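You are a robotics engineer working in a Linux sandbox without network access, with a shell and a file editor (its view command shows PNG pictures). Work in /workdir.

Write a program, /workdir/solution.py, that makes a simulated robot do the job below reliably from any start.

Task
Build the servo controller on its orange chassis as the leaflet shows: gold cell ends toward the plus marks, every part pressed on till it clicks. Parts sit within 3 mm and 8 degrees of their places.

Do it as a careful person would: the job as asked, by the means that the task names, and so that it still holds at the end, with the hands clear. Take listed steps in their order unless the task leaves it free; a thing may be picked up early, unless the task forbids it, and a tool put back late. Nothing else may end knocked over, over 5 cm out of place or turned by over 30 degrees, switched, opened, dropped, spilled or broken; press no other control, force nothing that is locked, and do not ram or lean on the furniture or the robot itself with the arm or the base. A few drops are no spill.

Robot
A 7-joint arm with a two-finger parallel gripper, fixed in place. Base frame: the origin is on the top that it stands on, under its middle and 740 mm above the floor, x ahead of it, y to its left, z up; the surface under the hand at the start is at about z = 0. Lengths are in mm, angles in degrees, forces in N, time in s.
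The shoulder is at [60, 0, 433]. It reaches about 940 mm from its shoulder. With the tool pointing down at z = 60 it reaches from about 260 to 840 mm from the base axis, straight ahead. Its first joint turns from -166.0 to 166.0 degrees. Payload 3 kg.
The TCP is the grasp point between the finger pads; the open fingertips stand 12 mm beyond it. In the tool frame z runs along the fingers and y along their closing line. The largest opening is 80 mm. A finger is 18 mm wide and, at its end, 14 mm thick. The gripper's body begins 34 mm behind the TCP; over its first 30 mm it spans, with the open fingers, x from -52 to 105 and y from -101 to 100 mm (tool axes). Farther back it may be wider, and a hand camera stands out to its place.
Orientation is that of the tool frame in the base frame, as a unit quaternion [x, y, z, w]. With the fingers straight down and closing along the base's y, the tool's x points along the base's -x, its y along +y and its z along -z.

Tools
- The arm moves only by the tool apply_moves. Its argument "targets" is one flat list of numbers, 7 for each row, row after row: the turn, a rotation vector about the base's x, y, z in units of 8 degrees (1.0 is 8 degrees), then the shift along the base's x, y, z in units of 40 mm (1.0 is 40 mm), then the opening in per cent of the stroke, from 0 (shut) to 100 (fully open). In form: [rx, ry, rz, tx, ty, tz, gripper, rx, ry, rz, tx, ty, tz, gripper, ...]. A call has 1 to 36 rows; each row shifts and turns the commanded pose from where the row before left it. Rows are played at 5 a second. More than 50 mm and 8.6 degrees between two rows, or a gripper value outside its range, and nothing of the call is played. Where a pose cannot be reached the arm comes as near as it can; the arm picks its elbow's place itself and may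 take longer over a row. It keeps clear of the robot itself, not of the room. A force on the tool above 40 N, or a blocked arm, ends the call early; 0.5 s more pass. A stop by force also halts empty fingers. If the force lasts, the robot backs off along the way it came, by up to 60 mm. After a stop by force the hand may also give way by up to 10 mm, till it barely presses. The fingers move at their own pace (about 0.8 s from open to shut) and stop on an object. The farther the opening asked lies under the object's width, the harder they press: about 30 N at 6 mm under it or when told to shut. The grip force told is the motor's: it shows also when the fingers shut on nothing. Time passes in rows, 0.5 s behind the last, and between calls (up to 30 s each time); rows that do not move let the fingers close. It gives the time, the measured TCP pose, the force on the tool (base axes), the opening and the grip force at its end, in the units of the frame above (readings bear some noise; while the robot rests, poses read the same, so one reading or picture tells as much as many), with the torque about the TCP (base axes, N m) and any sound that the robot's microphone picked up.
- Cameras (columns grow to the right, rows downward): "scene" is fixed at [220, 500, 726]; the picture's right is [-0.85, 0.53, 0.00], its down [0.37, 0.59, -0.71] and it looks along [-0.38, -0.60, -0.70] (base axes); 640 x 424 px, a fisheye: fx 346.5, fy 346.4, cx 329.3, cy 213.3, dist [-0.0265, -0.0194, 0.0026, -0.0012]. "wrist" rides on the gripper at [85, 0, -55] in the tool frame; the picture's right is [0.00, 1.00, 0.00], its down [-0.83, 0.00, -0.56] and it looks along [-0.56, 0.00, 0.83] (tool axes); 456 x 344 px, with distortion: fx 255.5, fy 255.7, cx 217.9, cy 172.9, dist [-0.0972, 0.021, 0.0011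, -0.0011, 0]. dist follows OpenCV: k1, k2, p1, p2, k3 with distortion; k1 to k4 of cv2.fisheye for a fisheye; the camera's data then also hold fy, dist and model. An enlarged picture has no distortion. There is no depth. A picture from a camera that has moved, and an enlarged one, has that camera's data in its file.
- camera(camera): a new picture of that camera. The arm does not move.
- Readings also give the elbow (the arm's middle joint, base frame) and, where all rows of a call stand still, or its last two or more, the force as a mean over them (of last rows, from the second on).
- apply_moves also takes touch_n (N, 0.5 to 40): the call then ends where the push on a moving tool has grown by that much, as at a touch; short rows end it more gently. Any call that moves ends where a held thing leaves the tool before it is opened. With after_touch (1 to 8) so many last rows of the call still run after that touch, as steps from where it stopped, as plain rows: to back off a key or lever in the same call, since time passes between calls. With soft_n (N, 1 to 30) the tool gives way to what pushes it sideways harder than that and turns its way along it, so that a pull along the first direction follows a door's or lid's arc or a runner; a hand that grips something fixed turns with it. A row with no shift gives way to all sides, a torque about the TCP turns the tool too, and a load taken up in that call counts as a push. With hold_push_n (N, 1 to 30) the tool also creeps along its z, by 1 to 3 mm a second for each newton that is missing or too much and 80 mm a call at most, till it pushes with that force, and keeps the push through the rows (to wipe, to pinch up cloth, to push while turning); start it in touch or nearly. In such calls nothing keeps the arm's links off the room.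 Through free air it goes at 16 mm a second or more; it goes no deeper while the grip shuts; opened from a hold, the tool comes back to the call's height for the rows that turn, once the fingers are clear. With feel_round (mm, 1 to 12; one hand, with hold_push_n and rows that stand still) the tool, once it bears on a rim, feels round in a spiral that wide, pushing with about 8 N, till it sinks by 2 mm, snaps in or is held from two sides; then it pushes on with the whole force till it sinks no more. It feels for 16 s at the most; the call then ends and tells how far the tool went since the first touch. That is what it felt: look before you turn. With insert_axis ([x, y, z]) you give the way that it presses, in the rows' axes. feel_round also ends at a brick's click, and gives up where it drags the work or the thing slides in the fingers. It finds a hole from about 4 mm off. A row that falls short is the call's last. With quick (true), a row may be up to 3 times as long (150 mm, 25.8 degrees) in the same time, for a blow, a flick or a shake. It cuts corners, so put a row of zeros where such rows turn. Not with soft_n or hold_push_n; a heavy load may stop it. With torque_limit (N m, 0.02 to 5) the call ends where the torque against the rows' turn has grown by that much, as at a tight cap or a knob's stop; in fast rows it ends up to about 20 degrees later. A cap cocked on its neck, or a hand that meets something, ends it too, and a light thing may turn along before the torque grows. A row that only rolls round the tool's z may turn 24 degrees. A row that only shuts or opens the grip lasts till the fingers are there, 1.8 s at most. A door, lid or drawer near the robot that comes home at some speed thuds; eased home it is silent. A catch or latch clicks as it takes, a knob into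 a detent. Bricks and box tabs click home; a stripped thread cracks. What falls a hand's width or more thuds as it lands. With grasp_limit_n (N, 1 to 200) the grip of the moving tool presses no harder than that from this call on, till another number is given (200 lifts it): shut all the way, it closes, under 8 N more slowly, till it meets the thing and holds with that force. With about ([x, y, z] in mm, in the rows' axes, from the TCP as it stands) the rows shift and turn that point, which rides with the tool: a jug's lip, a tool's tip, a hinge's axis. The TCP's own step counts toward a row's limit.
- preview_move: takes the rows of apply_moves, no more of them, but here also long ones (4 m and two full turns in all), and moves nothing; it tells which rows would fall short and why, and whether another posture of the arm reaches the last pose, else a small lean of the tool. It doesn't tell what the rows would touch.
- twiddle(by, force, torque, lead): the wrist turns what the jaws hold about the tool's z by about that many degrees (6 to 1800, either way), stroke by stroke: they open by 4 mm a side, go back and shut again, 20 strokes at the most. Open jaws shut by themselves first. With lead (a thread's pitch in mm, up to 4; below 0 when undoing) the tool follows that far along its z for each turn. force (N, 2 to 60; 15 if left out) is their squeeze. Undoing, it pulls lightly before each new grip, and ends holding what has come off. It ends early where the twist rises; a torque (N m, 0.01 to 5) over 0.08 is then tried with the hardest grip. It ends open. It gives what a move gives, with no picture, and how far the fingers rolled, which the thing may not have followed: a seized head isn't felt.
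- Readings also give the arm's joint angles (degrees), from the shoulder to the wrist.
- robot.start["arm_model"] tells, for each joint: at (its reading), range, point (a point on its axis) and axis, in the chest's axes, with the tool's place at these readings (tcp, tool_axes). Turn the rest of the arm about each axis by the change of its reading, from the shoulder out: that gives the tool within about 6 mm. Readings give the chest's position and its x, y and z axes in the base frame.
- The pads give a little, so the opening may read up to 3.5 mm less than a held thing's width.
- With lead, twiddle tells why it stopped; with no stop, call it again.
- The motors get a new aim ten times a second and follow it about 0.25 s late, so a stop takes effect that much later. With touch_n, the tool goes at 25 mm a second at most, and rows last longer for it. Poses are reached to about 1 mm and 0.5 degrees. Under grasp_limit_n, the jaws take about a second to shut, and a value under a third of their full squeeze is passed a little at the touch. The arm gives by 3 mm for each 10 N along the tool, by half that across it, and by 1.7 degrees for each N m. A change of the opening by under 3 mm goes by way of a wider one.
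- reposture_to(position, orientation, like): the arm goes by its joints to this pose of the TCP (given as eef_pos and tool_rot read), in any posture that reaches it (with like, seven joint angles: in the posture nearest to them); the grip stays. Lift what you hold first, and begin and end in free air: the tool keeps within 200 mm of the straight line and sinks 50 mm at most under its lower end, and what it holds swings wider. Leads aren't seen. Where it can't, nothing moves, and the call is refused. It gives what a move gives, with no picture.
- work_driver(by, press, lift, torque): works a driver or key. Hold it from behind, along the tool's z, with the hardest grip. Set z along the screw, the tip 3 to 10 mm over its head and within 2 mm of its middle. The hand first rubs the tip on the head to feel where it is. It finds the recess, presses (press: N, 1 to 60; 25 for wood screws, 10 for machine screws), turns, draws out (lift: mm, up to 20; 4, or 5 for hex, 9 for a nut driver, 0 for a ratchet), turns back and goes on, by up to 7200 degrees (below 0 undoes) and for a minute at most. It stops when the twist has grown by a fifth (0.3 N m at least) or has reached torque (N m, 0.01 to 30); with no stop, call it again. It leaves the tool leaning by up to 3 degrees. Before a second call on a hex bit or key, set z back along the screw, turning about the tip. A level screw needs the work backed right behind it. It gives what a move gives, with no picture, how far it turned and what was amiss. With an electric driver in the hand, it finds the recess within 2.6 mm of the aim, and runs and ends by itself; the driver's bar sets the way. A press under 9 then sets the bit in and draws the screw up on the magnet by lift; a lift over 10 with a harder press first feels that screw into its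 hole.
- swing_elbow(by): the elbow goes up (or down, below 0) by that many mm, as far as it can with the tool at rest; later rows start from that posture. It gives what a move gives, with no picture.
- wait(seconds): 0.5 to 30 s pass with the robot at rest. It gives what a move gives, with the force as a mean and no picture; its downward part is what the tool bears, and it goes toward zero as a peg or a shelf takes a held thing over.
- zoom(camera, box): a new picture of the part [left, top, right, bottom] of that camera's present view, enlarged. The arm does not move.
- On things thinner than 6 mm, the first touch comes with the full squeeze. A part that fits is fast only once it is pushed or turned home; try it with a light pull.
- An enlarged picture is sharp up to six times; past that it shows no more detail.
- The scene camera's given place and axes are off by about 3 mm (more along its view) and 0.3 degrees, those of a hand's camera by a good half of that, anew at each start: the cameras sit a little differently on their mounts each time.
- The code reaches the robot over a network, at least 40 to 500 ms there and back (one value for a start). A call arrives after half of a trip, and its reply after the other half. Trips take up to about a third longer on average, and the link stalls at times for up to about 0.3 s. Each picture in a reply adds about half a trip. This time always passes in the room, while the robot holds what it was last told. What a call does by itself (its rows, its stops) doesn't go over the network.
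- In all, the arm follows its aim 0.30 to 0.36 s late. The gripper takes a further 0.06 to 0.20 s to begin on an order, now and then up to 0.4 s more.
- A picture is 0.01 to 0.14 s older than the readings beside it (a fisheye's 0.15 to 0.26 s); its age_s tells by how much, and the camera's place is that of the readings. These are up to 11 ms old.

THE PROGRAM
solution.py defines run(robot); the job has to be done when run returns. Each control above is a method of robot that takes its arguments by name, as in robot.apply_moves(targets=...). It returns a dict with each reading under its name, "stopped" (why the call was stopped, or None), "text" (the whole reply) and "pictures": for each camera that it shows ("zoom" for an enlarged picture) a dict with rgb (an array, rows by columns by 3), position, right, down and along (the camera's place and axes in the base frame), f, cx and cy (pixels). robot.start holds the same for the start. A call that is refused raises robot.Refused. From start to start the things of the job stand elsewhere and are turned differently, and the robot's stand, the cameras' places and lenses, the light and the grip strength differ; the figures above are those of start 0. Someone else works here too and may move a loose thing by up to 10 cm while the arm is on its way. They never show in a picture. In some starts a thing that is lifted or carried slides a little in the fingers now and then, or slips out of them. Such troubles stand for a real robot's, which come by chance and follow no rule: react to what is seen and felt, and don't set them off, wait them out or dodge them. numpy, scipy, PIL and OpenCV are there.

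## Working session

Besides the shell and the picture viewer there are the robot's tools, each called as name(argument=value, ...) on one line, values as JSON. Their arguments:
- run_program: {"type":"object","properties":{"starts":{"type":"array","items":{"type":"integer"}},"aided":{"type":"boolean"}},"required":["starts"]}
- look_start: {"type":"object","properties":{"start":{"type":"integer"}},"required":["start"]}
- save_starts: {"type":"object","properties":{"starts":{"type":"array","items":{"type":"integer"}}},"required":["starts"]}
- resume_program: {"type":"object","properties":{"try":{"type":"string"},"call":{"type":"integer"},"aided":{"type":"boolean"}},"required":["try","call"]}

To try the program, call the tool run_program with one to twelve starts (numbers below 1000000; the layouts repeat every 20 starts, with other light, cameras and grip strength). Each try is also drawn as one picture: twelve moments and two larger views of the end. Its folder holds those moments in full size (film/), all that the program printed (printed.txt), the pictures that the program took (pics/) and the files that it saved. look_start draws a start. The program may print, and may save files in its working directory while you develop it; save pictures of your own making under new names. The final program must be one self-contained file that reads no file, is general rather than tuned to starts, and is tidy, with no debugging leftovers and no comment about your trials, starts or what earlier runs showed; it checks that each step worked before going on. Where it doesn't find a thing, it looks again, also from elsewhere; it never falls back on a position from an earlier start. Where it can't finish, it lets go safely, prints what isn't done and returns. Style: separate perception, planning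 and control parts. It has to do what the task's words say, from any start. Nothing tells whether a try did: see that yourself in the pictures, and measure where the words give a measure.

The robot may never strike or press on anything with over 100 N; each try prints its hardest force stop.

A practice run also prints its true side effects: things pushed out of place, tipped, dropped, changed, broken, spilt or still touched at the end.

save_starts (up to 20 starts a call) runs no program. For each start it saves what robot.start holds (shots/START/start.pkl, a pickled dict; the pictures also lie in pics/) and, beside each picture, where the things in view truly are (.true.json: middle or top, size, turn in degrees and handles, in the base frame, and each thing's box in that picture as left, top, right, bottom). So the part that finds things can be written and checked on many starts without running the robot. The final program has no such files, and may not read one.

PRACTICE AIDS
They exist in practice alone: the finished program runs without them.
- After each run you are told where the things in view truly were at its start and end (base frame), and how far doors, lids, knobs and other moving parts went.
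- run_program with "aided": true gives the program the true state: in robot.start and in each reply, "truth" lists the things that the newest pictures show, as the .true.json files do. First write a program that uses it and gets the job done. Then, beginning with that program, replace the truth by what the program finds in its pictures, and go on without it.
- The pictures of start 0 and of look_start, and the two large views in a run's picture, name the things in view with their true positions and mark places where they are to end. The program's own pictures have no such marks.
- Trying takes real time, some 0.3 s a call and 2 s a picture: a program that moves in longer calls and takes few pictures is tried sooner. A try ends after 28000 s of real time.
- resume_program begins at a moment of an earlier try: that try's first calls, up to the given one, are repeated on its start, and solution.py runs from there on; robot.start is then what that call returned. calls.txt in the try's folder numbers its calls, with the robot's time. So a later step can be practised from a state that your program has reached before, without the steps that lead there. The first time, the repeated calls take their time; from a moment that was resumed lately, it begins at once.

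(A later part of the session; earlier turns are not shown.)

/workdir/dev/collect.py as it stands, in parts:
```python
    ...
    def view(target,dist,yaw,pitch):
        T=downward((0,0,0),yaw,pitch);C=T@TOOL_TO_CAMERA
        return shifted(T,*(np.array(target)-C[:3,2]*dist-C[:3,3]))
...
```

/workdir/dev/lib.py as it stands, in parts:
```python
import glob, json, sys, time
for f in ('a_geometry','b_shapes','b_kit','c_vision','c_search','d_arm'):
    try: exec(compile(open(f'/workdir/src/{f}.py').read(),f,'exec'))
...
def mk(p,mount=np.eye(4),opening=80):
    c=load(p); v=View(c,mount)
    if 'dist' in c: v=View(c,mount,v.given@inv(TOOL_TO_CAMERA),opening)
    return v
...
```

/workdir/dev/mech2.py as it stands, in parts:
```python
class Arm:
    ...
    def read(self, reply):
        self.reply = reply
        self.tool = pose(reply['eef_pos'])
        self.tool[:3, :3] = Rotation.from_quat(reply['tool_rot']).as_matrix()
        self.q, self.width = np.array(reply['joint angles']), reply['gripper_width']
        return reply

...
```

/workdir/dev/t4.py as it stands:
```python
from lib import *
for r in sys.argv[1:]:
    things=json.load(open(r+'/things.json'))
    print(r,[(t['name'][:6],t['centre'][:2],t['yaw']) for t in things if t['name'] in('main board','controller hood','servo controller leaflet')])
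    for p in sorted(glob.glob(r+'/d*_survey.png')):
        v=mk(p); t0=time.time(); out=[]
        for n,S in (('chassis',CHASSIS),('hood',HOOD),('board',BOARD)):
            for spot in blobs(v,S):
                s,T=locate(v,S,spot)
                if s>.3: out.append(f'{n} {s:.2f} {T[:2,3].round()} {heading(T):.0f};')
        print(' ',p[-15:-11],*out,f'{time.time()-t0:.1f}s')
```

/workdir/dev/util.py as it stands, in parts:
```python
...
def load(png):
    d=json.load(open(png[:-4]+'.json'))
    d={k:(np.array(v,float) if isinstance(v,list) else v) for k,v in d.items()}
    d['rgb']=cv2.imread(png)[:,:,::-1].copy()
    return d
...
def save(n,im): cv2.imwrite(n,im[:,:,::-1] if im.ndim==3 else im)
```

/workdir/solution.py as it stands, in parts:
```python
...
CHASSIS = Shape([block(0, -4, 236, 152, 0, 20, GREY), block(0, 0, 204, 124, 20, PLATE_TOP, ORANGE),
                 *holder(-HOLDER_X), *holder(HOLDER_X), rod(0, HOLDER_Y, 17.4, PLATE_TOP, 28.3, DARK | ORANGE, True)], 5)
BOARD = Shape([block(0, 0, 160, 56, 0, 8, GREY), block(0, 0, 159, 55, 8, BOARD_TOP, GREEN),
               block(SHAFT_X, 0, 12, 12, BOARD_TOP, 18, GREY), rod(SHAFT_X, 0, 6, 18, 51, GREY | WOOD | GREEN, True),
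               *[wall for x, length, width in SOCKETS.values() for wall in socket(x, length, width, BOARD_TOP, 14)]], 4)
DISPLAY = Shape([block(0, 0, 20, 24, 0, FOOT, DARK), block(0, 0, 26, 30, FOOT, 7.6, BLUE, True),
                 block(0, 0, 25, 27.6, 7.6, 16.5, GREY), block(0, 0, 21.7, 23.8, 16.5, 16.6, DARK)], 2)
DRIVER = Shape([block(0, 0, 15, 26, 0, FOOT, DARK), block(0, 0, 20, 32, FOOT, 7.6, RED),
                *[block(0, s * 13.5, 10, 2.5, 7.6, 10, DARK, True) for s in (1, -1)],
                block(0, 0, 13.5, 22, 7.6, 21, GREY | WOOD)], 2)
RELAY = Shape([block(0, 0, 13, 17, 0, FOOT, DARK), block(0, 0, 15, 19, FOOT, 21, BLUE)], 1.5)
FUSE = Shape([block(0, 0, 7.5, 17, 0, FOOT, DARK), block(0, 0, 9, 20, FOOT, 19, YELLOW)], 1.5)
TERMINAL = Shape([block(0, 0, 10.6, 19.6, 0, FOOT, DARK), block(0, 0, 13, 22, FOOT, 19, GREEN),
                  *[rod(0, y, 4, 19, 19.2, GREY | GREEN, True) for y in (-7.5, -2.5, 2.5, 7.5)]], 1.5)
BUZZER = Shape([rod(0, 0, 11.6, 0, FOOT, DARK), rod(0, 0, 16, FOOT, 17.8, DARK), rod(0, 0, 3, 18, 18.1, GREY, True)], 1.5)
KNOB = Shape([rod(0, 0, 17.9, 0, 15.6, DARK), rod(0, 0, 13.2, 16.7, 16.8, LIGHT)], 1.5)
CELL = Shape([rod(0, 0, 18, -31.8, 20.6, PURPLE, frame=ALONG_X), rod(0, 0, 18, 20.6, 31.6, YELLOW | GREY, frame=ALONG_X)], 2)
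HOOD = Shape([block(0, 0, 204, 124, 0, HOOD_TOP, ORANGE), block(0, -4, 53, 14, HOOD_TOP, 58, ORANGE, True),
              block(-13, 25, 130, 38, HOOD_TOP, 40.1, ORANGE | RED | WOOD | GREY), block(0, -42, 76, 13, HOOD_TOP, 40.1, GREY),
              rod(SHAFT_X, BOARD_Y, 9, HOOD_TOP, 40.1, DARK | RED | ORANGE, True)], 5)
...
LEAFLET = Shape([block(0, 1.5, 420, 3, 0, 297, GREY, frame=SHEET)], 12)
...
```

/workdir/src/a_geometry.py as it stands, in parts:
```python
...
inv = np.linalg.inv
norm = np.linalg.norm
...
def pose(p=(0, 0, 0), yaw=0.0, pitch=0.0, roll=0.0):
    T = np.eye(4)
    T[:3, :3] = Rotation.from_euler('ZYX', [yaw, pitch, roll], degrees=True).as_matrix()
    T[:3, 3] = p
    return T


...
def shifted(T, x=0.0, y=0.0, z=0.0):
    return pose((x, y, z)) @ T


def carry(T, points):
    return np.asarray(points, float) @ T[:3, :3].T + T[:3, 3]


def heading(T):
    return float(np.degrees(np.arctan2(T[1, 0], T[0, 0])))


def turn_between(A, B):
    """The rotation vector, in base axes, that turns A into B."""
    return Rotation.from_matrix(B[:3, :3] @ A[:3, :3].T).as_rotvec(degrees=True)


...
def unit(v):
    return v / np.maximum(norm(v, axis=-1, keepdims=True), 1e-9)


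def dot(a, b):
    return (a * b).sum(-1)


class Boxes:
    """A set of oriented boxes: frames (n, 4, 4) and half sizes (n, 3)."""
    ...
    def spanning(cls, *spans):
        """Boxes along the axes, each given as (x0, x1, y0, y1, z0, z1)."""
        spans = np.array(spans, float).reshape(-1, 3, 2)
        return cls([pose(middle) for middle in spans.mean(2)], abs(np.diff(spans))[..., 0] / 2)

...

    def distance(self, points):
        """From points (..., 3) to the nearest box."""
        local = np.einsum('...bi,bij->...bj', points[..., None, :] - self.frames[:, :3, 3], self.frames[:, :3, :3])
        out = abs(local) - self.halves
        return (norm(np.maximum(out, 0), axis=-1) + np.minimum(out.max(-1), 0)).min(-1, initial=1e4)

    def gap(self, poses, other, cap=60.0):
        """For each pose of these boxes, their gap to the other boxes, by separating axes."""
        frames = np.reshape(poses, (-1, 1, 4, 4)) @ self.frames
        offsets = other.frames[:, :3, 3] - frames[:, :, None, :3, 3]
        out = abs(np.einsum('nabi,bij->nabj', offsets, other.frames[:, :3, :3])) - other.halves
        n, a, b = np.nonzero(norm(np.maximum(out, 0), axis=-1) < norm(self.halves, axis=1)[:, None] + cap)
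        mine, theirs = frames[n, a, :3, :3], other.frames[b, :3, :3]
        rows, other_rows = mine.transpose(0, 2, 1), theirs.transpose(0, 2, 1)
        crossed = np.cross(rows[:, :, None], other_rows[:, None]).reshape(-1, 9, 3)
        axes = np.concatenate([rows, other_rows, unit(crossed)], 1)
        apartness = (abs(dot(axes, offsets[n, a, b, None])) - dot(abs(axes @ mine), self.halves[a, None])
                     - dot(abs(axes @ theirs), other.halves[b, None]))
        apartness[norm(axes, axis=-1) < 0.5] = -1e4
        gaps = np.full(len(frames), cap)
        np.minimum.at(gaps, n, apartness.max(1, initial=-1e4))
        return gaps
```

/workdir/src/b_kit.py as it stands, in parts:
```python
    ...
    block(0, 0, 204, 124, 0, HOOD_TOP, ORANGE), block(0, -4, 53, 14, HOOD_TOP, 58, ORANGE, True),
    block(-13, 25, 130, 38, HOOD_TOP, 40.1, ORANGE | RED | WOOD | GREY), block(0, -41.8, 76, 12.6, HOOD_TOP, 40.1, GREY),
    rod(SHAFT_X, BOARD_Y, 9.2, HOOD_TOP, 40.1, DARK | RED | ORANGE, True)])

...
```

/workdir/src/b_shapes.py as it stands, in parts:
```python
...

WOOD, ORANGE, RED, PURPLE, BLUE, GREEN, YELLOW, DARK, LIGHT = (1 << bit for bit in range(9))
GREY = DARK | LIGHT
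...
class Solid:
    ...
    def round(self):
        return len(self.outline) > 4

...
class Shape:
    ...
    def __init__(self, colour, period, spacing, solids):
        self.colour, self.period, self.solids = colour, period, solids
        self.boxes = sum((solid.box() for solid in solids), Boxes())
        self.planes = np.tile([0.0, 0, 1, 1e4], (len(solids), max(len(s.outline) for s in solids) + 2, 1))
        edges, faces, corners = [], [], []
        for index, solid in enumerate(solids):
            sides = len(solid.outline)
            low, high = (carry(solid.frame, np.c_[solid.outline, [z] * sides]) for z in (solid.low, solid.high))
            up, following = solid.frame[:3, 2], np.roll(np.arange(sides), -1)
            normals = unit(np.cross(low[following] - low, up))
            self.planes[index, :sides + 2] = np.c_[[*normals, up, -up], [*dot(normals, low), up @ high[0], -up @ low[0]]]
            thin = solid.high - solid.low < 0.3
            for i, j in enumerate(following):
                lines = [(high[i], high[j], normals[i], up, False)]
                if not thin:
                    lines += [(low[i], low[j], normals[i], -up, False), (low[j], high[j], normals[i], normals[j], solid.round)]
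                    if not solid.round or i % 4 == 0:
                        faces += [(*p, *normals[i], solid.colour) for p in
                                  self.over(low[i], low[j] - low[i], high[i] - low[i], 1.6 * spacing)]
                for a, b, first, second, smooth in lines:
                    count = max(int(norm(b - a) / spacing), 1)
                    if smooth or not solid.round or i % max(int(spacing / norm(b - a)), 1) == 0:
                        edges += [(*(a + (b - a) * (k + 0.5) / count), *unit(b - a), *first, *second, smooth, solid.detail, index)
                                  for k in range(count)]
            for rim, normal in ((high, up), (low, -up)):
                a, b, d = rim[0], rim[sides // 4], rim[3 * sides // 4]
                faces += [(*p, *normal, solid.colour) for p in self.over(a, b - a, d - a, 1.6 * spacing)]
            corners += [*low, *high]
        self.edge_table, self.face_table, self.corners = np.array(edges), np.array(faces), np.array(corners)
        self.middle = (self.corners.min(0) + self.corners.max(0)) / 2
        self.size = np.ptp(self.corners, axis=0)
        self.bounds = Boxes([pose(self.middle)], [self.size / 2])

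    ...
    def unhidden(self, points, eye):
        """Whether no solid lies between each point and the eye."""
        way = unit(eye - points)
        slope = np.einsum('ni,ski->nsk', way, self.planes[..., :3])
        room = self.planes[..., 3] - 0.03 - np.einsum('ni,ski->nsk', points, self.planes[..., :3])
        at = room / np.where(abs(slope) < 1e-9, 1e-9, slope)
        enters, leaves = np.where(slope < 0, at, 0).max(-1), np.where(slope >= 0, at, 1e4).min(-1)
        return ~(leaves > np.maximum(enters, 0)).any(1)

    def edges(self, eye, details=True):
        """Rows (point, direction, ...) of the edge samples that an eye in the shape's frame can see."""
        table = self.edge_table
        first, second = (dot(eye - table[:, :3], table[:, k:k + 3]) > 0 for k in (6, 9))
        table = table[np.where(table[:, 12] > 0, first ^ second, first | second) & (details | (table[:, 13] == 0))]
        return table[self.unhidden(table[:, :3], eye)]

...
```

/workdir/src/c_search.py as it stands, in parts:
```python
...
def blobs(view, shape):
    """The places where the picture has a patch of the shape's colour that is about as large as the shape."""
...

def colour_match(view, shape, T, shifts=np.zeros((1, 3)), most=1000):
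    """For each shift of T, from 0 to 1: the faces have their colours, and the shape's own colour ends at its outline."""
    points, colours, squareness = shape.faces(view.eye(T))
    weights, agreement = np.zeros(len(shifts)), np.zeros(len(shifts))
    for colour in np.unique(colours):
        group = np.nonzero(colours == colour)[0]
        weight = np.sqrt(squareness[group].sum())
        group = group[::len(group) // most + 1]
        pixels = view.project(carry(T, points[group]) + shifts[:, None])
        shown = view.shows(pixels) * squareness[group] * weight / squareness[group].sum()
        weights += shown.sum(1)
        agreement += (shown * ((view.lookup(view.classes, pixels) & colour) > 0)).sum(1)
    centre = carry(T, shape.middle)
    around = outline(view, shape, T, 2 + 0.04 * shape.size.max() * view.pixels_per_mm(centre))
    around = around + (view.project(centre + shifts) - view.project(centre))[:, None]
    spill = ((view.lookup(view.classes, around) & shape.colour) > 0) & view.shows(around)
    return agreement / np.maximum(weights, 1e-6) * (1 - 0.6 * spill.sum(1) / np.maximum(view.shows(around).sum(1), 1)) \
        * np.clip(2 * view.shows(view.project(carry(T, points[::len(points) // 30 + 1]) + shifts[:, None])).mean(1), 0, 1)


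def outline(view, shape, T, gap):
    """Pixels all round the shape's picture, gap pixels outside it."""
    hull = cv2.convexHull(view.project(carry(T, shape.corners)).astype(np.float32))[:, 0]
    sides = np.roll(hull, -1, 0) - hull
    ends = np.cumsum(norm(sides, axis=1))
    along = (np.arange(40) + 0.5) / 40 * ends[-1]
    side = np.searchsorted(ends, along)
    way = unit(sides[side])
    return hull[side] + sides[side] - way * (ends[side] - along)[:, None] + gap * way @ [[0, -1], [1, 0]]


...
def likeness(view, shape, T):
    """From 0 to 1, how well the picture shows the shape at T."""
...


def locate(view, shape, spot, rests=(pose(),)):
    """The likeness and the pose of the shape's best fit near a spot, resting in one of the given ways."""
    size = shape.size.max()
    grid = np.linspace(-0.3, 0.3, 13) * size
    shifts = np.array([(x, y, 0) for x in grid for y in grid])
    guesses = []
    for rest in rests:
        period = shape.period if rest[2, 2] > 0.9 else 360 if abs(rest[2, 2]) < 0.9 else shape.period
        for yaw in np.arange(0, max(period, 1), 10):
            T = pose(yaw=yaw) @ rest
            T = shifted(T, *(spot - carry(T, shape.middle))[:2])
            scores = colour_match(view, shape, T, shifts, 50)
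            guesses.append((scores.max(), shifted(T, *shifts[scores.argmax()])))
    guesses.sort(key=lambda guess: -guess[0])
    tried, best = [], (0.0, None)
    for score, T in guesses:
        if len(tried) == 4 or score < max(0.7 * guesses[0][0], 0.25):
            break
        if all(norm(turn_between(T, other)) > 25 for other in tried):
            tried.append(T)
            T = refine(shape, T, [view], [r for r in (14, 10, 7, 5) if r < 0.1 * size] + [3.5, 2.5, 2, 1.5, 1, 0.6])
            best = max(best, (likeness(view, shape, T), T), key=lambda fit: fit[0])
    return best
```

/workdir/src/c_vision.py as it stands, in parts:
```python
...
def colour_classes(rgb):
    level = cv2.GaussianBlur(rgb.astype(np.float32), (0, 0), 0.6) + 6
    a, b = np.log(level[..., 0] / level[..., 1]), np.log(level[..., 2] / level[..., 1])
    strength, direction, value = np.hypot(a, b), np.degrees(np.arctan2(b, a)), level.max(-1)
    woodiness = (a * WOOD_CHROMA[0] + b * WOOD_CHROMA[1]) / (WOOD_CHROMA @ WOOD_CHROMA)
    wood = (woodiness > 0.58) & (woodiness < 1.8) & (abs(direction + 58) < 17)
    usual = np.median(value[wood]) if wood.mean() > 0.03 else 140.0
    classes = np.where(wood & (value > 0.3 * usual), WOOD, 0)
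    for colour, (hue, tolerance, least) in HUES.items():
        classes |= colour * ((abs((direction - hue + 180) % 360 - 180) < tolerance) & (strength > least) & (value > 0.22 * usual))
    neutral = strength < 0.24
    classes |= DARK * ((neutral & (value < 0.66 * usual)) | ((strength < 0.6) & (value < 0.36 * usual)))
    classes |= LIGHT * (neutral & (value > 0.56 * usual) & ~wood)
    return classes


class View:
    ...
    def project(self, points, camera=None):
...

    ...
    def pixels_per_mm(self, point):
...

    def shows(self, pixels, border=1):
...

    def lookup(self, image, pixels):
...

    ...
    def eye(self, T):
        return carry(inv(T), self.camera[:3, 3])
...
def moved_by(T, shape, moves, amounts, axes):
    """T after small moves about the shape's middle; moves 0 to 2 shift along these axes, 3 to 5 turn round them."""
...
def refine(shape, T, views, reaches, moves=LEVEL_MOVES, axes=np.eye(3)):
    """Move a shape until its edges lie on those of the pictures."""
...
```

View /workdir/dev/m.png

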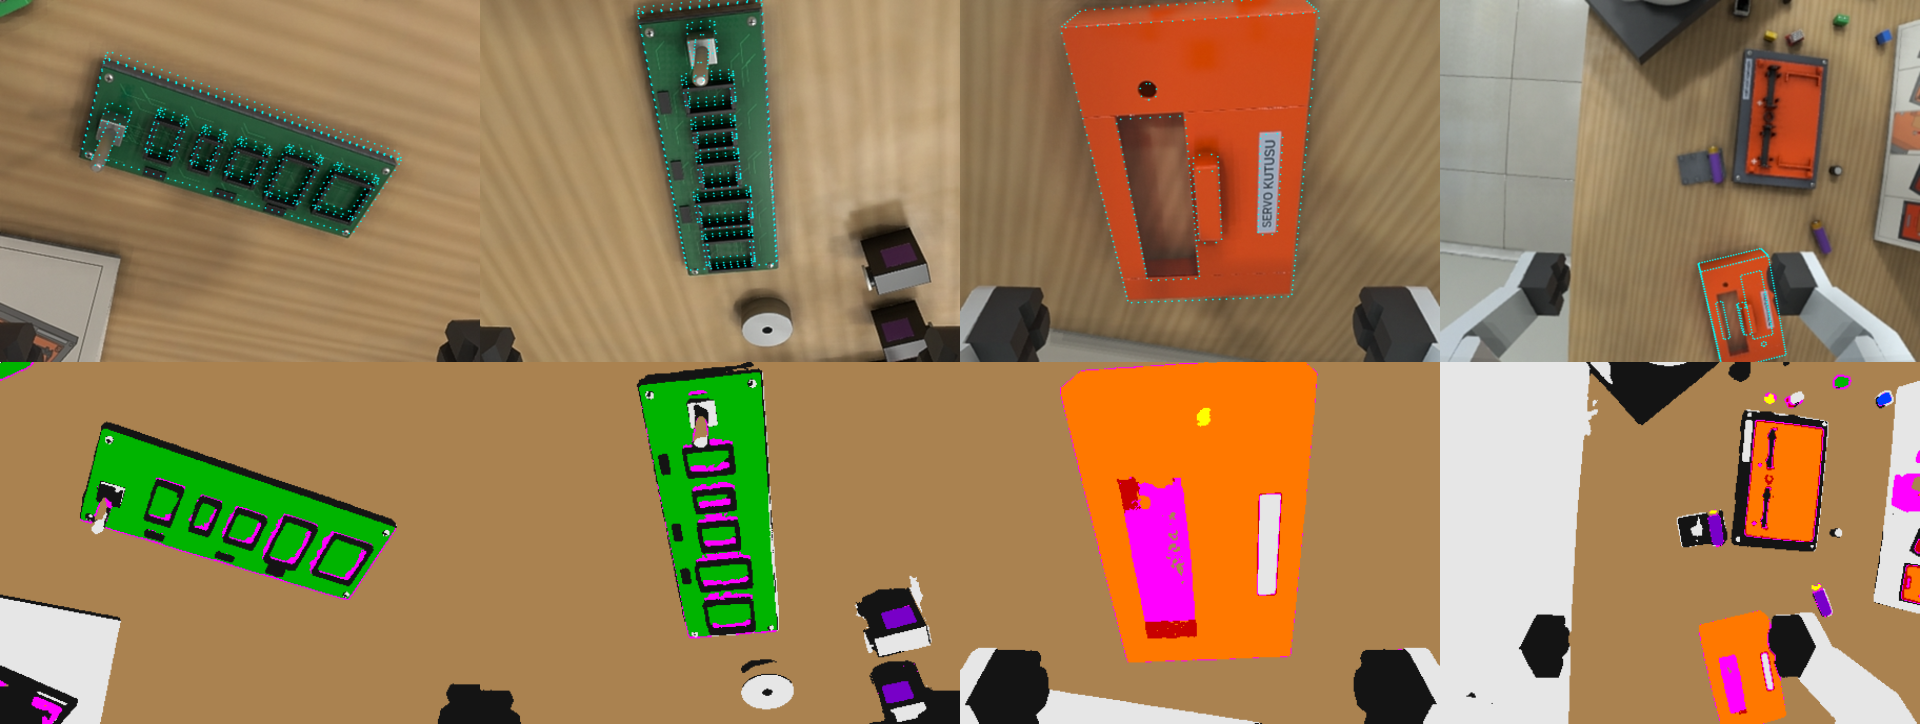

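```bash
cd /workdir; python - <<'E'
s=open('/workdir/src/b_shapes.py').read()
s=s.replace("WOOD, ORANGE, RED, PURPLE, BLUE, GREEN, YELLOW, DARK, LIGHT = (1 << bit for bit in range(9))","WOOD, ORANGE, RED, PURPLE, BLUE, GREEN, YELLOW, DARK, LIGHT, MUDDY = (1 << bit for bit in range(10))")
s=s.replace('''        self.planes = np.tile([0.0, 0, 1, 1e4], (len(solids), max(len(s.outline) for s in solids) + 2, 1))
        edges, faces, corners = [], [], []
''','''        edges, faces, corners, planes, self.first_planes = [], [], [], [], []
''')
s=s.replace('''            self.planes[index, :sides + 2] = np.c_[[*normals, up, -up], [*dot(normals, low), up @ high[0], -up @ low[0]]]
''','''            self.first_planes.append(len(planes))
            planes.extend(np.c_[[*normals, up, -up], [*dot(normals, low), up @ high[0], -up @ low[0]]])
''')
s=s.replace('''        self.edge_table, self.face_table, self.corners = np.array(edges), np.array(faces), np.array(corners)
''','''        self.edge_table, self.corners, self.planes = np.array(edges), np.array(corners), np.array(planes)
        self.face_table = np.random.default_rng(0).permutation(faces)
''')
a=s.index("        way = unit(eye - points)");b=s.index("    def edges(")
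s=s[:a]+'''        slope = unit(eye - points) @ self.planes[:, :3].T
        at = (self.planes[:, 3] - 0.03 - points @ self.planes[:, :3].T) / np.where(abs(slope) < 1e-9, 1e-9, slope)
        enters = np.maximum.reduceat(np.where(slope < 0, at, 0), self.first_planes, axis=1)
        leaves = np.minimum.reduceat(np.where(slope >= 0, at, 1e4), self.first_planes, axis=1)
        return ~(leaves > np.maximum(enters, 0)).any(1)

'''+s[b:]
open('/workdir/src/b_shapes.py','w').write(s)
s=open('/workdir/src/c_vision.py').read()
s=s.replace("    return classes\n","    return np.where(classes > 0, classes, MUDDY)\n")
open('/workdir/src/c_vision.py','w').write(s)
s=open('/workdir/src/b_kit.py').read()
s=s.replace("40.1, ORANGE | RED | WOOD | GREY)","40.1, ~0)").replace("DARK | RED | ORANGE, True)])","~0, True)])")
open('/workdir/src/b_kit.py','w').write(s)
s=open('/workdir/src/c_search.py').read()
a=s.index("def colour_match");b=s.index("def outline")
s=s[:a]+'''def colour_match(view, shape, T, shifts=np.zeros((1, 3)), most=1000):
    """For each shift of T, from 0 to 1: the faces have their colours, and the shape's own colour ends at its outline."""
    points, colours, squareness = shape.faces(view.eye(T))
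    centre = carry(T, shape.middle)
    weights, agreement = np.zeros(len(shifts)), np.zeros(len(shifts))
    for colour in np.unique(colours):
        group = np.nonzero(colours == colour)[0]
        weight, group = squareness[group].sum() ** 0.4, group[:most]
        pixels = view.project(carry(T, points[group]) + shifts[:, None])
        shown = view.shows(pixels) * squareness[group] * weight / squareness[group].sum()
        weights += shown.sum(1)
        agreement += (shown * ((view.lookup(view.classes, pixels) & colour) > 0)).sum(1)
    around = outline(view, shape, T, 2 + 0.02 * shape.size.max() * view.pixels_per_mm(centre))
    around = around + (view.project(centre + shifts) - view.project(centre))[:, None]
    shown = view.shows(around)
    spill = (shown & ((view.lookup(view.classes, around) & shape.colour) > 0)).sum(1) / np.maximum(shown.sum(1), 1)
    in_sight = view.shows(view.project(carry(T, points[:30]) + shifts[:, None])).mean(1)
    return agreement / np.maximum(weights, 1e-6) * (1 - 0.6 * spill) * np.minimum(2 * in_sight, 1)


'''+s[b:]
a=s.index("def locate")
s=s[:a]+'''def best_shifts(view, shape, T, yaws, step, count):
    """For each turn of T about the upright, the shift on a grid that suits the colours best, as (score, pose); best first."""
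    shifts = step * np.array([(x, y, 0) for x in range(-count, count + 1) for y in range(-count, count + 1)])
    shifts = shifts[norm(shifts, axis=1).argsort()]
    guesses = []
    for yaw in yaws:
        turned = moved_by(T, shape, (5,), (yaw,), np.eye(3))
        scores = colour_match(view, shape, turned, shifts, 40 if count > 3 else 200)
        guesses.append((scores.max(), shifted(turned, *shifts[scores.argmax()])))
    return sorted(guesses, key=lambda guess: -guess[0])


def locate(view, shape, spot, rests=(pose(),)):
    """The likeness and the pose of the shape's best fit near a spot, resting in one of the given ways."""
    step, guesses = shape.size.max() / 16, []
    for rest in rests:
        period = shape.period if abs(rest[2, 2]) > 0.9 else 360
        T = shifted(rest, *(spot - carry(rest, shape.middle))[:2])
        guesses += best_shifts(view, shape, T, np.arange(0, max(period, 1), 12), step, 4)
    guesses.sort(key=lambda guess: -guess[0])
    tried, best = [], (0.0, None)
    for score, T in guesses:
        if len(tried) == 3 + len(rests) or score < max(0.75 * guesses[0][0], 0.3):
            break
        if all(norm(turn_between(T, other)) > 30 for other in tried):
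            tried.append(T)
            for finer in (2, 5):
                T = best_shifts(view, shape, T, np.array([0, -6, 6, -12, 12]) / finer, step / finer, 2)[0][1]
            T = refine(shape, T, [view], (3, 2, 1.5, 1.2, 0.8, 0.6))
            best = max(best, (likeness(view, shape, T), T), key=lambda fit: fit[0])
    return best
'''
open('/workdir/src/c_search.py','w').write(s)
E
cd dev; (python t3.py near ../runs/011_start7 ../runs/011_start18 ../runs/011_start9 ../runs/010_start3 > o1.txt &) ;python t4.py ../runs/011_start{0,7,15,18}; sleep 5; cat o1.txt
```

```text
../runs/011_start0 [('main b', [319.0, 287.0], -163.0), ('contro', [369.0, -402.0], 153.0), ('servo ', [586.0, -50.0], -90.0)]
  d000 chassis 0.80 [269. -50.] -90; chassis 0.47 [ 370. -391.] -26; hood 0.54 [280. -51.] -90; hood 0.89 [ 367. -403.] 153; board 0.52 [326. 290.] -163; 7.0s
  d004 chassis 0.71 [269. -49.] -90; chassis 0.34 [ 377. -403.] -27; hood 0.43 [281. -57.] -90; hood 0.78 [ 367. -402.] 153; board 0.71 [309. 286.] 17; 5.9s
  d008 chassis 0.68 [269. -48.] -90; chassis 0.37 [ 377. -402.] -27; hood 0.51 [273. -41.] -90; hood 0.91 [ 367. -401.] 153; 4.3s
  d010 chassis 0.73 [269. -50.] -90; hood 0.45 [272. -39.] 90; board 0.64 [320. 285.] -163; 3.0s
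  d015 chassis 0.77 [271. -50.] -90; chassis 0.46 [287. 619.] 90; hood 0.44 [222. -17.] -3; hood 0.50 [274. 618.] 112; board 0.77 [320. 284.] -163; 6.0s
../runs/011_start7 [('main b', [215.0, 298.0], 31.0), ('contro', [597.0, -267.0], 153.0), ('servo ', [591.0, 237.0], -45.0)]
  d000 chassis 0.83 [367.  14.] -45; hood 0.49 [365.  17.] 135; hood 0.47 [ 567. -317.] 150; board 0.81 [215. 297.] 31; 4.8s
  d003 chassis 0.81 [366.  15.] -45; chassis 0.31 [ 583. -221.] 58; hood 0.48 [375.  24.] 135; hood 0.94 [ 594. -266.] 153; 5.0s
  d006 chassis 0.76 [366.  15.] -45; chassis 0.43 [ 590. -209.] 63; hood 0.59 [376.  29.] 135; hood 0.95 [ 594. -265.] 153; 5.3s
  d007 chassis 0.48 [-87. 494.] -45; chassis 0.78 [367.  14.] -45; hood 0.50 [-81. 531.] -87; hood 0.57 [360.  21.] 135; board 0.62 [216. 296.] 32; 6.3s
  d014 chassis 0.79 [368.  15.] -45; chassis 0.43 [-79. 501.] 135; hood 0.63 [376.   5.] 135; hood 0.42 [-102.  496.] 138; board 0.81 [217. 296.] 31; 5.2s
../runs/011_start15 [('main b', [370.0, 119.0], 67.0), ('contro', [360.0, -516.0], 20.0), ('servo ', [589.0, -159.0], -90.0)]
  d000 chassis 0.78 [ 269. -150.] -90; chassis 0.45 [294. 513.] 87; hood 0.45 [ 278. -147.] -87; hood 0.46 [334. 476.] -180; board 0.63 [368. 119.] -113; 5.0s
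  d005 chassis 0.76 [ 269. -148.] -90; chassis 0.31 [ 390. -507.] 13; hood 0.54 [ 268. -147.] 90; hood 0.95 [ 361. -515.] 20; board 0.80 [369. 121.] 67; board 0.51 [ 716. -217.] -102; 6.0s
  d008 chassis 0.70 [ 271. -149.] -90; chassis 0.37 [ 325. -563.] 102; hood 0.52 [ 275. -156.] -90; hood 0.52 [ 336. -567.] 110; 4.6s
  d012 chassis 0.75 [ 269. -150.] -90; hood 0.56 [ 268. -169.] -90; hood 0.40 [254. 503.] 103; board 0.87 [369. 118.] 67; 3.4s
  d016 chassis 0.41 [301. 496.] 4; hood 0.47 [295. 458.] 121; board 0.81 [370. 117.] 67; 3.1s
../runs/011_start18 [('main b', [677.0, 233.0], -143.0), ('contro', [214.0, -286.0], -69.0), ('servo ', [592.0, -176.0], -133.0)]
  d000 chassis 0.33 [ 215. -301.] 111; chassis 0.79 [368.  55.] -135; hood 0.91 [ 215. -289.] -69; hood 0.50 [367.  49.] -135; board 0.71 [679. 231.] -143; board 0.71 [679. 231.] -143; 6.1s
  d006 chassis 0.69 [369.  54.] -135; chassis 0.38 [ 218. -294.] 111; hood 0.47 [386.  33.] 40; hood 0.94 [ 214. -288.] -69; board 0.44 [ 643. -224.] -114; 5.0s
  d009 chassis 0.37 [ 212. -285.] 111; hood 0.90 [ 213. -288.] -69; 2.0s
  d010 chassis 0.76 [369.  55.] -135; hood 0.55 [371.  51.] -135; board 0.70 [683. 234.] -143; 2.8s
  d014 chassis 0.77 [370.  56.] -135; hood 0.52 [329.  -4.] 45; 1.9s
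../runs/011_start7
  019_ controller | *contro:0.65(c0.98 d1.0 a0) 1.3s
  021_ lithium ce | *lithiu:0.82(c1.00 d0.6 a-0) displa:0.40 buzzer:0.39 2.0s
  023_ lithium ce | *lithiu:0.82(c0.87 d1.2 a-0) 0.5s
  025_ knob | *knob:0.94(c0.94 d1.4 a0) buzzer:0.51 displa:0.39 1.3s
  027_ display mo | *displa:0.79(c0.86 d0.4 a-0) buzzer:0.43 1.0s
  029_ fuse | *fuse:0.85(c0.79 d0.5 a0) 0.3s
  031_ driver mod | *driver:0.90(c0.88 d0.6 a-1) knob:0.54 buzzer:0.51 1.2s
  033_ buzzer | *buzzer:0.93(c1.00 d0.4 a0) 0.8s
  035_ terminal b | *termin:0.93(c1.00 d0.9 a0) 0.4s
  037_ relay | *relay:0.84(c0.91 d0.3 a-0) 0.3s
  039_ main board | *main b:0.77(c0.91 d0.9 a0) termin:0.61 displa:0.50 buzzer:0.44 2.6s
../runs/011_start18
  016_ controller | *contro:0.89(c1.00 d2.2 a0) 1.1s
  018_ knob | *knob:0.92(c0.90 d1.7 a0) 1.1s
  020_ lithium ce | *lithiu:0.88(c1.00 d1.8 a-0) 0.6s
  022_ terminal b | *termin:0.97(c1.00 d2.1 a-0) 0.7s
  024_ lithium ce | *lithiu:0.79(c1.00 d0.7 a1) 1.2s
  026_ relay | *relay:0.90(c1.00 d0.9 a0) 0.5s
  028_ buzzer | *buzzer:0.90(c0.90 d1.8 a-0) knob:0.44 0.9s
  030_ fuse | *fuse:0.81(c0.81 d1.9 a-0) 0.8s
  032_ main board | *main b:0.79(c0.92 d1.9 a-1) termin:0.56 displa:0.47 buzzer:0.43 3.5s
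  034_ display mo | *displa:0.75(c0.71 d0.8 a-0) 2.0s
  036_ driver mod | *driver:0.83(c0.86 d1.0 a-0) knob:0.48 buzzer:0.46 1.5s
../runs/011_start9
  016_ knob | *knob:0.91(c0.91 d1.4 a-0) buzzer:0.52 displa:0.35 1.4s
  018_ controller | *contro:0.88(c0.95 d1.9 a1) 1.1s
  020_ lithium ce | *lithiu:0.95(c0.96 d1.5 a0) 0.4s
  022_ lithium ce | *lithiu:0.87(c0.86 d1.4 a0) 0.4s
  024_ relay | *relay:0.94(c0.98 d0.7 a1) 0.8s
  026_ terminal b | *termin:0.92(c0.97 d1.0 a0) 0.8s
  028_ main board | *main b:0.79(c0.92 d0.4 a-0) termin:0.50 buzzer:0.38 2.6s
  030_ fuse | *fuse:0.91(c0.94 d0.2 a0) displa:0.55 0.8s
  032_ driver mod | *driver:0.90(c0.95 d1.1 a0) buzzer:0.45 knob:0.41 displa:0.39 1.5s
  034_ buzzer | *buzzer:0.91(c0.90 d0.6 a0) 0.8s
  036_ display mo | *displa:0.74(c0.80 d0.2 a-0) buzzer:0.55 1.4s
../runs/010_start3
  022_ lithium ce | *lithiu:0.91(c1.00 d1.5 a-1) 0.4s
  024_ knob | *knob:0.89(c1.00 d0.5 a0) buzzer:0.40 0.9s
  026_ buzzer | *buzzer:0.82(c1.00 d0.1 a-0) 0.8s
  028_ lithium ce | *lithiu:0.88(c1.00 d0.7 a-0) 0.4s
  030_ main board | *main b:0.61(c0.89 d0.4 a-1) termin:0.58 displa:0.52 knob:0.37 3.3s
  032_ relay | *relay:0.93(c1.00 d0.8 a-0) knob:0.37 0.5s
  034_ fuse | *fuse:0.78(c0.94 d1.1 a2) displa:0.48 knob:0.39 0.9s
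  036_ driver mod | *driver:0.80(c0.98 d1.7 a-1) buzzer:0.55 knob:0.50 displa:0.46 1.9s
  038_ display mo | *displa:0.66(c0.90 d0.9 a-1) buzzer:0.49 0.8s
  040_ terminal b | *termin:0.78(c0.97 d1.2 a-1) knob:0.39 0.7s
```

```bash
cd /workdir; python - <<'E'
s=open('/workdir/src/a_geometry.py').read()
a=s.index("    def distance(self, points):");b=s.index("    def gap(self")
s=s[:a]+'''    def local(self, points):
        """Points (n, 3) in the frame of each box, (n, boxes, 3)."""
        axes = self.frames[:, :3, :3]
        origins = np.einsum('bi,bij->bj', self.frames[:, :3, 3], axes)
        return (points @ axes.transpose(1, 0, 2).reshape(3, -1)).reshape(len(points), len(axes), 3) - origins

    def distance(self, points, cap=150.0):
        """From points (..., 3) to the nearest box, up to the cap."""
        flat = np.reshape(points, (-1, 3))
        middles, spans = self.frames[:, :3, 3], dot(abs(self.frames[:, :3, :3]), self.halves[:, None]) + cap
        near = ((middles - spans < flat.max(0)) & (middles + spans > flat.min(0))).all(1)
        out = np.maximum(abs(Boxes(self.frames[near], self.halves[near]).local(flat)) - self.halves[near], 0)
        return np.sqrt(np.einsum('nbi,nbi->nb', out, out).min(1, initial=cap ** 2)).reshape(np.shape(points)[:-1])

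    def hide(self, points, eye, slack=0.0):
        """Whether a box, grown by the slack, lies between each point and the eye."""
        start = self.local(np.reshape(points, (-1, 3)))
        way = self.local(eye[None]) - start + 1e-9
        low, high = ((side * (self.halves + slack) - start) / way for side in (-1, 1))
        return (np.maximum(low, high).min(-1, initial=1) > np.minimum(low, high).max(-1, initial=0)).any(1)

'''+s[b:]
s=s.replace("out = abs(np.einsum('nabi,bij->nabj', offsets, other.frames[:, :3, :3])) - other.halves","out = abs(other.local(frames[..., :3, 3].reshape(-1, 3))).reshape(offsets.shape) - other.halves")
open('/workdir/src/a_geometry.py','w').write(s)
E
cat > src/c_world.py <<'E'


GRID_STEP = 6.0
GRID = np.stack(np.meshgrid(np.arange(-700, 1200, GRID_STEP), np.arange(-1000, 1000, GRID_STEP), 0.0), -1)[:, :, 0]
OWN_BODY = Boxes.spanning((-230, 147, -132, 252, 0, 100), (-30, 150, -100, 100, 100, 500))


def disc(centre, radius):
    return [(centre[0] + radius * np.cos(a), centre[1] + radius * np.sin(a)) for a in np.radians(np.arange(0, 360, 30))]


class Bench:
    """What is known of the work place: the chassis, the parts, the leaflet, the walls and whatever else stands there."""

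    def __init__(self, hand_at, scene_camera):
        self.parts, self.chassis, self.views = kit(), None, []
        self.sure_room = disc((60, 0), 330) + disc(hand_at, 160)
        self.scene_camera = Boxes([pose(scene_camera)], [(60, 60, 60)])
        self.leaflet = self.walls = self.strangers = self.vacated = Boxes()
        self.wood = np.zeros(GRID.shape[:2], bool)

    def assembly(self, fine=False):
        """The chassis and the parts fitted to it."""
        if self.chassis is None:
            return Boxes()
        fitted = [(p.shape.boxes if fine else p.shape.bounds).at(p.place) for p in self.parts if p.fitted]
        return sum(fitted, (CHASSIS.boxes if fine else CHASSIS.bounds).at(self.chassis))

    def loose(self, but=None):
        return sum((p.shape.bounds.at(p.place) for p in self.parts if not p.fitted and p.place is not None and p is not but), Boxes())

    def room(self, but=None, fine=False):
        """All that the arm must keep off, but for one part."""
        return self.walls + self.scene_camera + self.leaflet + self.strangers + self.assembly(fine) + self.loose(but)

    def note(self, part, T):
        """The part lies at T now; None if it isn't known where."""
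        if part.place is not None:
            self.vacated += part.shape.bounds.at(part.place)
        part.place = T

    def map_out(self):
        """Wall in the wood that was seen, and put boxes round the things on it that are not known."""
        known = OWN_BODY + self.leaflet + self.assembly() + self.loose() + self.vacated
        wood, strange = np.zeros((2, *GRID.shape[:2]), bool)
        for view in self.views:
            pixels = view.project(GRID)
            shown, wooden = view.shows(pixels), (view.lookup(view.classes, pixels) & WOOD) > 0
            wood |= shown & wooden
            strange[shown & ~wooden] |= ~known.hide(GRID[shown & ~wooden], view.camera[:3, 3], 7)
        _, patches = cv2.connectedComponents(cv2.morphologyEx(wood.astype(np.uint8), cv2.MORPH_OPEN, np.ones((3, 3))))
        in_reach = np.bincount(patches[norm(GRID - (60, 0, 0), axis=-1) < 560])
        self.wood = np.isin(patches, [label for label in np.nonzero(in_reach > 150)[0] if label > 0])
        rim = cv2.convexHull(np.array([*GRID[self.wood][:, :2], *self.sure_room], np.float32))
        rim = cv2.approxPolyDP(rim, 12, True)[:, 0].astype(float)
        self.walls = Boxes()
        for a, b in zip(rim, np.roll(rim, -1, 0)):
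            along = pose((*a, 0), np.degrees(np.arctan2(*(b - a)[::-1])))
            self.walls += Boxes.spanning((-100, norm(b - a) + 100, -400, 0, -100, 1500)).at(along)
        strange &= ~wood & (self.walls.distance(GRID, 30) > 15) & (norm(GRID - (60, 0, 0), axis=-1) < 900)
        self.strangers = self.boxes_round(cv2.morphologyEx(strange.astype(np.uint8), cv2.MORPH_OPEN, np.ones((2, 2))))

    def boxes_round(self, cells):
        """Boxes over these cells of the grid, as high as no wood was seen through them."""
        _, labels = cv2.connectedComponents(cells)
        points, boxes = GRID[cells > 0], Boxes()
        heights = np.full(len(points), 280.0)
        for z, view in itertools.product(range(15, 280, 15), self.views):
            pixels = view.project(points + (0, 0, z))
            through = view.shows(pixels) & ((view.lookup(view.classes, pixels) & WOOD) > 0)
            heights[through] = np.minimum(heights[through], z)
        _, groups = np.unique(np.c_[labels[cells > 0], points[:, :2] // 100], axis=0, return_inverse=True)
        for group in np.unique(groups):
            (x, y), (length, width), yaw = cv2.minAreaRect(points[groups == group, :2].astype(np.float32))
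            height = np.percentile(heights[groups == group], 90)
            boxes += Boxes([pose((x, y, height / 2), yaw)], [(length / 2 + 4, width / 2 + 4, height / 2)])
        return boxes

    def find_leaflet(self):
        """Look behind the chassis for the leaflet's front edge: wood before it and at both ends, and none behind."""
        along = np.linspace(-0.48, 0.48, 15) * LEAFLET_WIDTH
        wooden = [(x, -9) for x in along] + [(s * (LEAFLET_WIDTH / 2 + 12), y) for s in (1, -1) for y in (-9, 3, 9)]
        paper = [(x, y) for x in along for y in (9, 40)]
        probes, wanted = np.array(wooden + paper), np.arange(len(wooden + paper)) < len(wooden)
        spots = np.array(list(itertools.product(range(-200, 200, 5), range(110, 400, 3))))
        best = (0.8, None)
        for yaw in np.arange(-25, 25.1, 1.5):
            points = spots[:, None] + probes @ pose(yaw=yaw)[:2, :2].T
            cells = np.rint((points @ self.chassis[:2, :2].T + self.chassis[:2, 3] - GRID[0, 0, :2]) / GRID_STEP).astype(int)
            cells = np.clip(cells, 0, np.array(self.wood.shape[::-1]) - 1)
            right = self.wood[cells[..., 1], cells[..., 0]] == wanted
            scores = (right[:, wanted].mean(1) + right[:, ~wanted].mean(1)) / 2
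            if scores.max() > best[0]:
                best = (scores.max(), self.chassis @ pose((*spots[scores > scores.max() - 0.01].mean(0), 0), yaw))
        self.leaflet = Boxes() if best[1] is None else LEAFLET.at(best[1])
E
cat > dev/t5.py <<'E'
from lib import *
SH={'main board':BOARD,'display module':DISPLAY,'driver module':DRIVER,'relay':RELAY,'fuse':FUSE,'terminal block':TERMINAL,'buzzer':BUZZER,'knob':KNOB,'lithium cell':CELL,'controller hood':HOOD}
ims=[]
for r in sys.argv[1:]:
    things=json.load(open(r+'/things.json'))
    B=Bench((400,0),(220,500,726)); B.views=[mk(p) for p in sorted(glob.glob(r+'/d*_survey.png'))]
    t0=time.time()
    v=B.views[0]; B.chassis=max((locate(v,CHASSIS,s) for s in blobs(v,CHASSIS)),key=lambda f:f[0])[1]
    B.map_out(); t1=time.time(); B.find_leaflet(); t2=time.time()
    for t in things:
        for p in B.parts:
            if SH.get(t['name']) is p.shape and p.place is None: p.place=pose([*t['centre'][:2],0],t['yaw']); break
    B.map_out()
    L=[t for t in things if t['name']=='servo controller leaflet'][0]; LT=pose([*L['centre'][:2],0],L['yaw'])@pose((0,-97,0))
    print(r,t1-t0,t2-t1,time.time()-t2,len(B.strangers.frames),len(B.walls.frames),[((inv(LT)@f@inv(LEAFLET.frames[0]))[:2,3],round(heading(inv(LT)@f),1)) for f in B.leaflet.frames])
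    ims.append(mapim(B))
while len(ims)%3: ims.append(ims[0]*0)
save('m.png',np.vstack([np.hstack(ims[i:i+3]) for i in range(0,len(ims),3)]))
E
cat >> dev/lib.py <<'E'
def mapim(B):
    im=cv2.resize(np.where(B.wood[...,None],np.uint8([200,170,120]),np.uint8([90,90,90])),None,fx=2,fy=2,interpolation=cv2.INTER_NEAREST)
    for boxes,c in ((B.walls,(255,255,255)),(B.leaflet,(0,255,255)),(B.strangers,(255,0,0)),(B.assembly()+B.loose(),(0,0,255)),(OWN_BODY,(0,0,0))):
        for f,h in zip(boxes.frames,boxes.halves):
            P=carry(f,np.array(list(itertools.product((1,-1),repeat=3)))*h)
            u=((P[:,:2]-GRID[0,0,:2])/GRID_STEP*2+1).astype(np.int32)
            cv2.polylines(im,[cv2.convexHull(u)],True,c,1)
            if boxes is B.strangers: cv2.putText(im,f'{2*h[2]:.0f}',tuple(u.mean(0).astype(int).tolist()),0,.33,(255,255,0))
    return im
E
sed -i "s/'c_search','d_arm')/'c_search','c_world','d_arm','e_plan')/" dev/lib.py; cd dev; python t5.py ../runs/011_start{0,7,9,15,18} ../runs/010_start3
```

```text
../runs/011_start0 3.0574591159820557 1.3514528274536133 0.4688994884490967 34 9 [(array([1.59, 2.25]), -1.0)]
../runs/011_start7 2.0528931617736816 1.2106144428253174 0.49276280403137207 49 10 [(array([-1.22,  0.78]), -1.2)]
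../runs/011_start9 2.729276180267334 1.2725167274475098 0.3602283000946045 32 10 [(array([-3.34,  4.3 ]), -1.5)]
../runs/011_start15 2.523808479309082 1.3536436557769775 0.4241936206817627 37 8 [(array([-1.98,  5.69]), -1.0)]
../runs/011_start18 2.871633291244507 1.4853413105010986 0.439711332321167 22 10 [(array([-5.56,  6.87]), -1.8)]
../runs/010_start3 1.822603702545166 1.5592663288116455 0.5932445526123047 51 10 [(array([3.5 , 1.03]), -1.7)]
```

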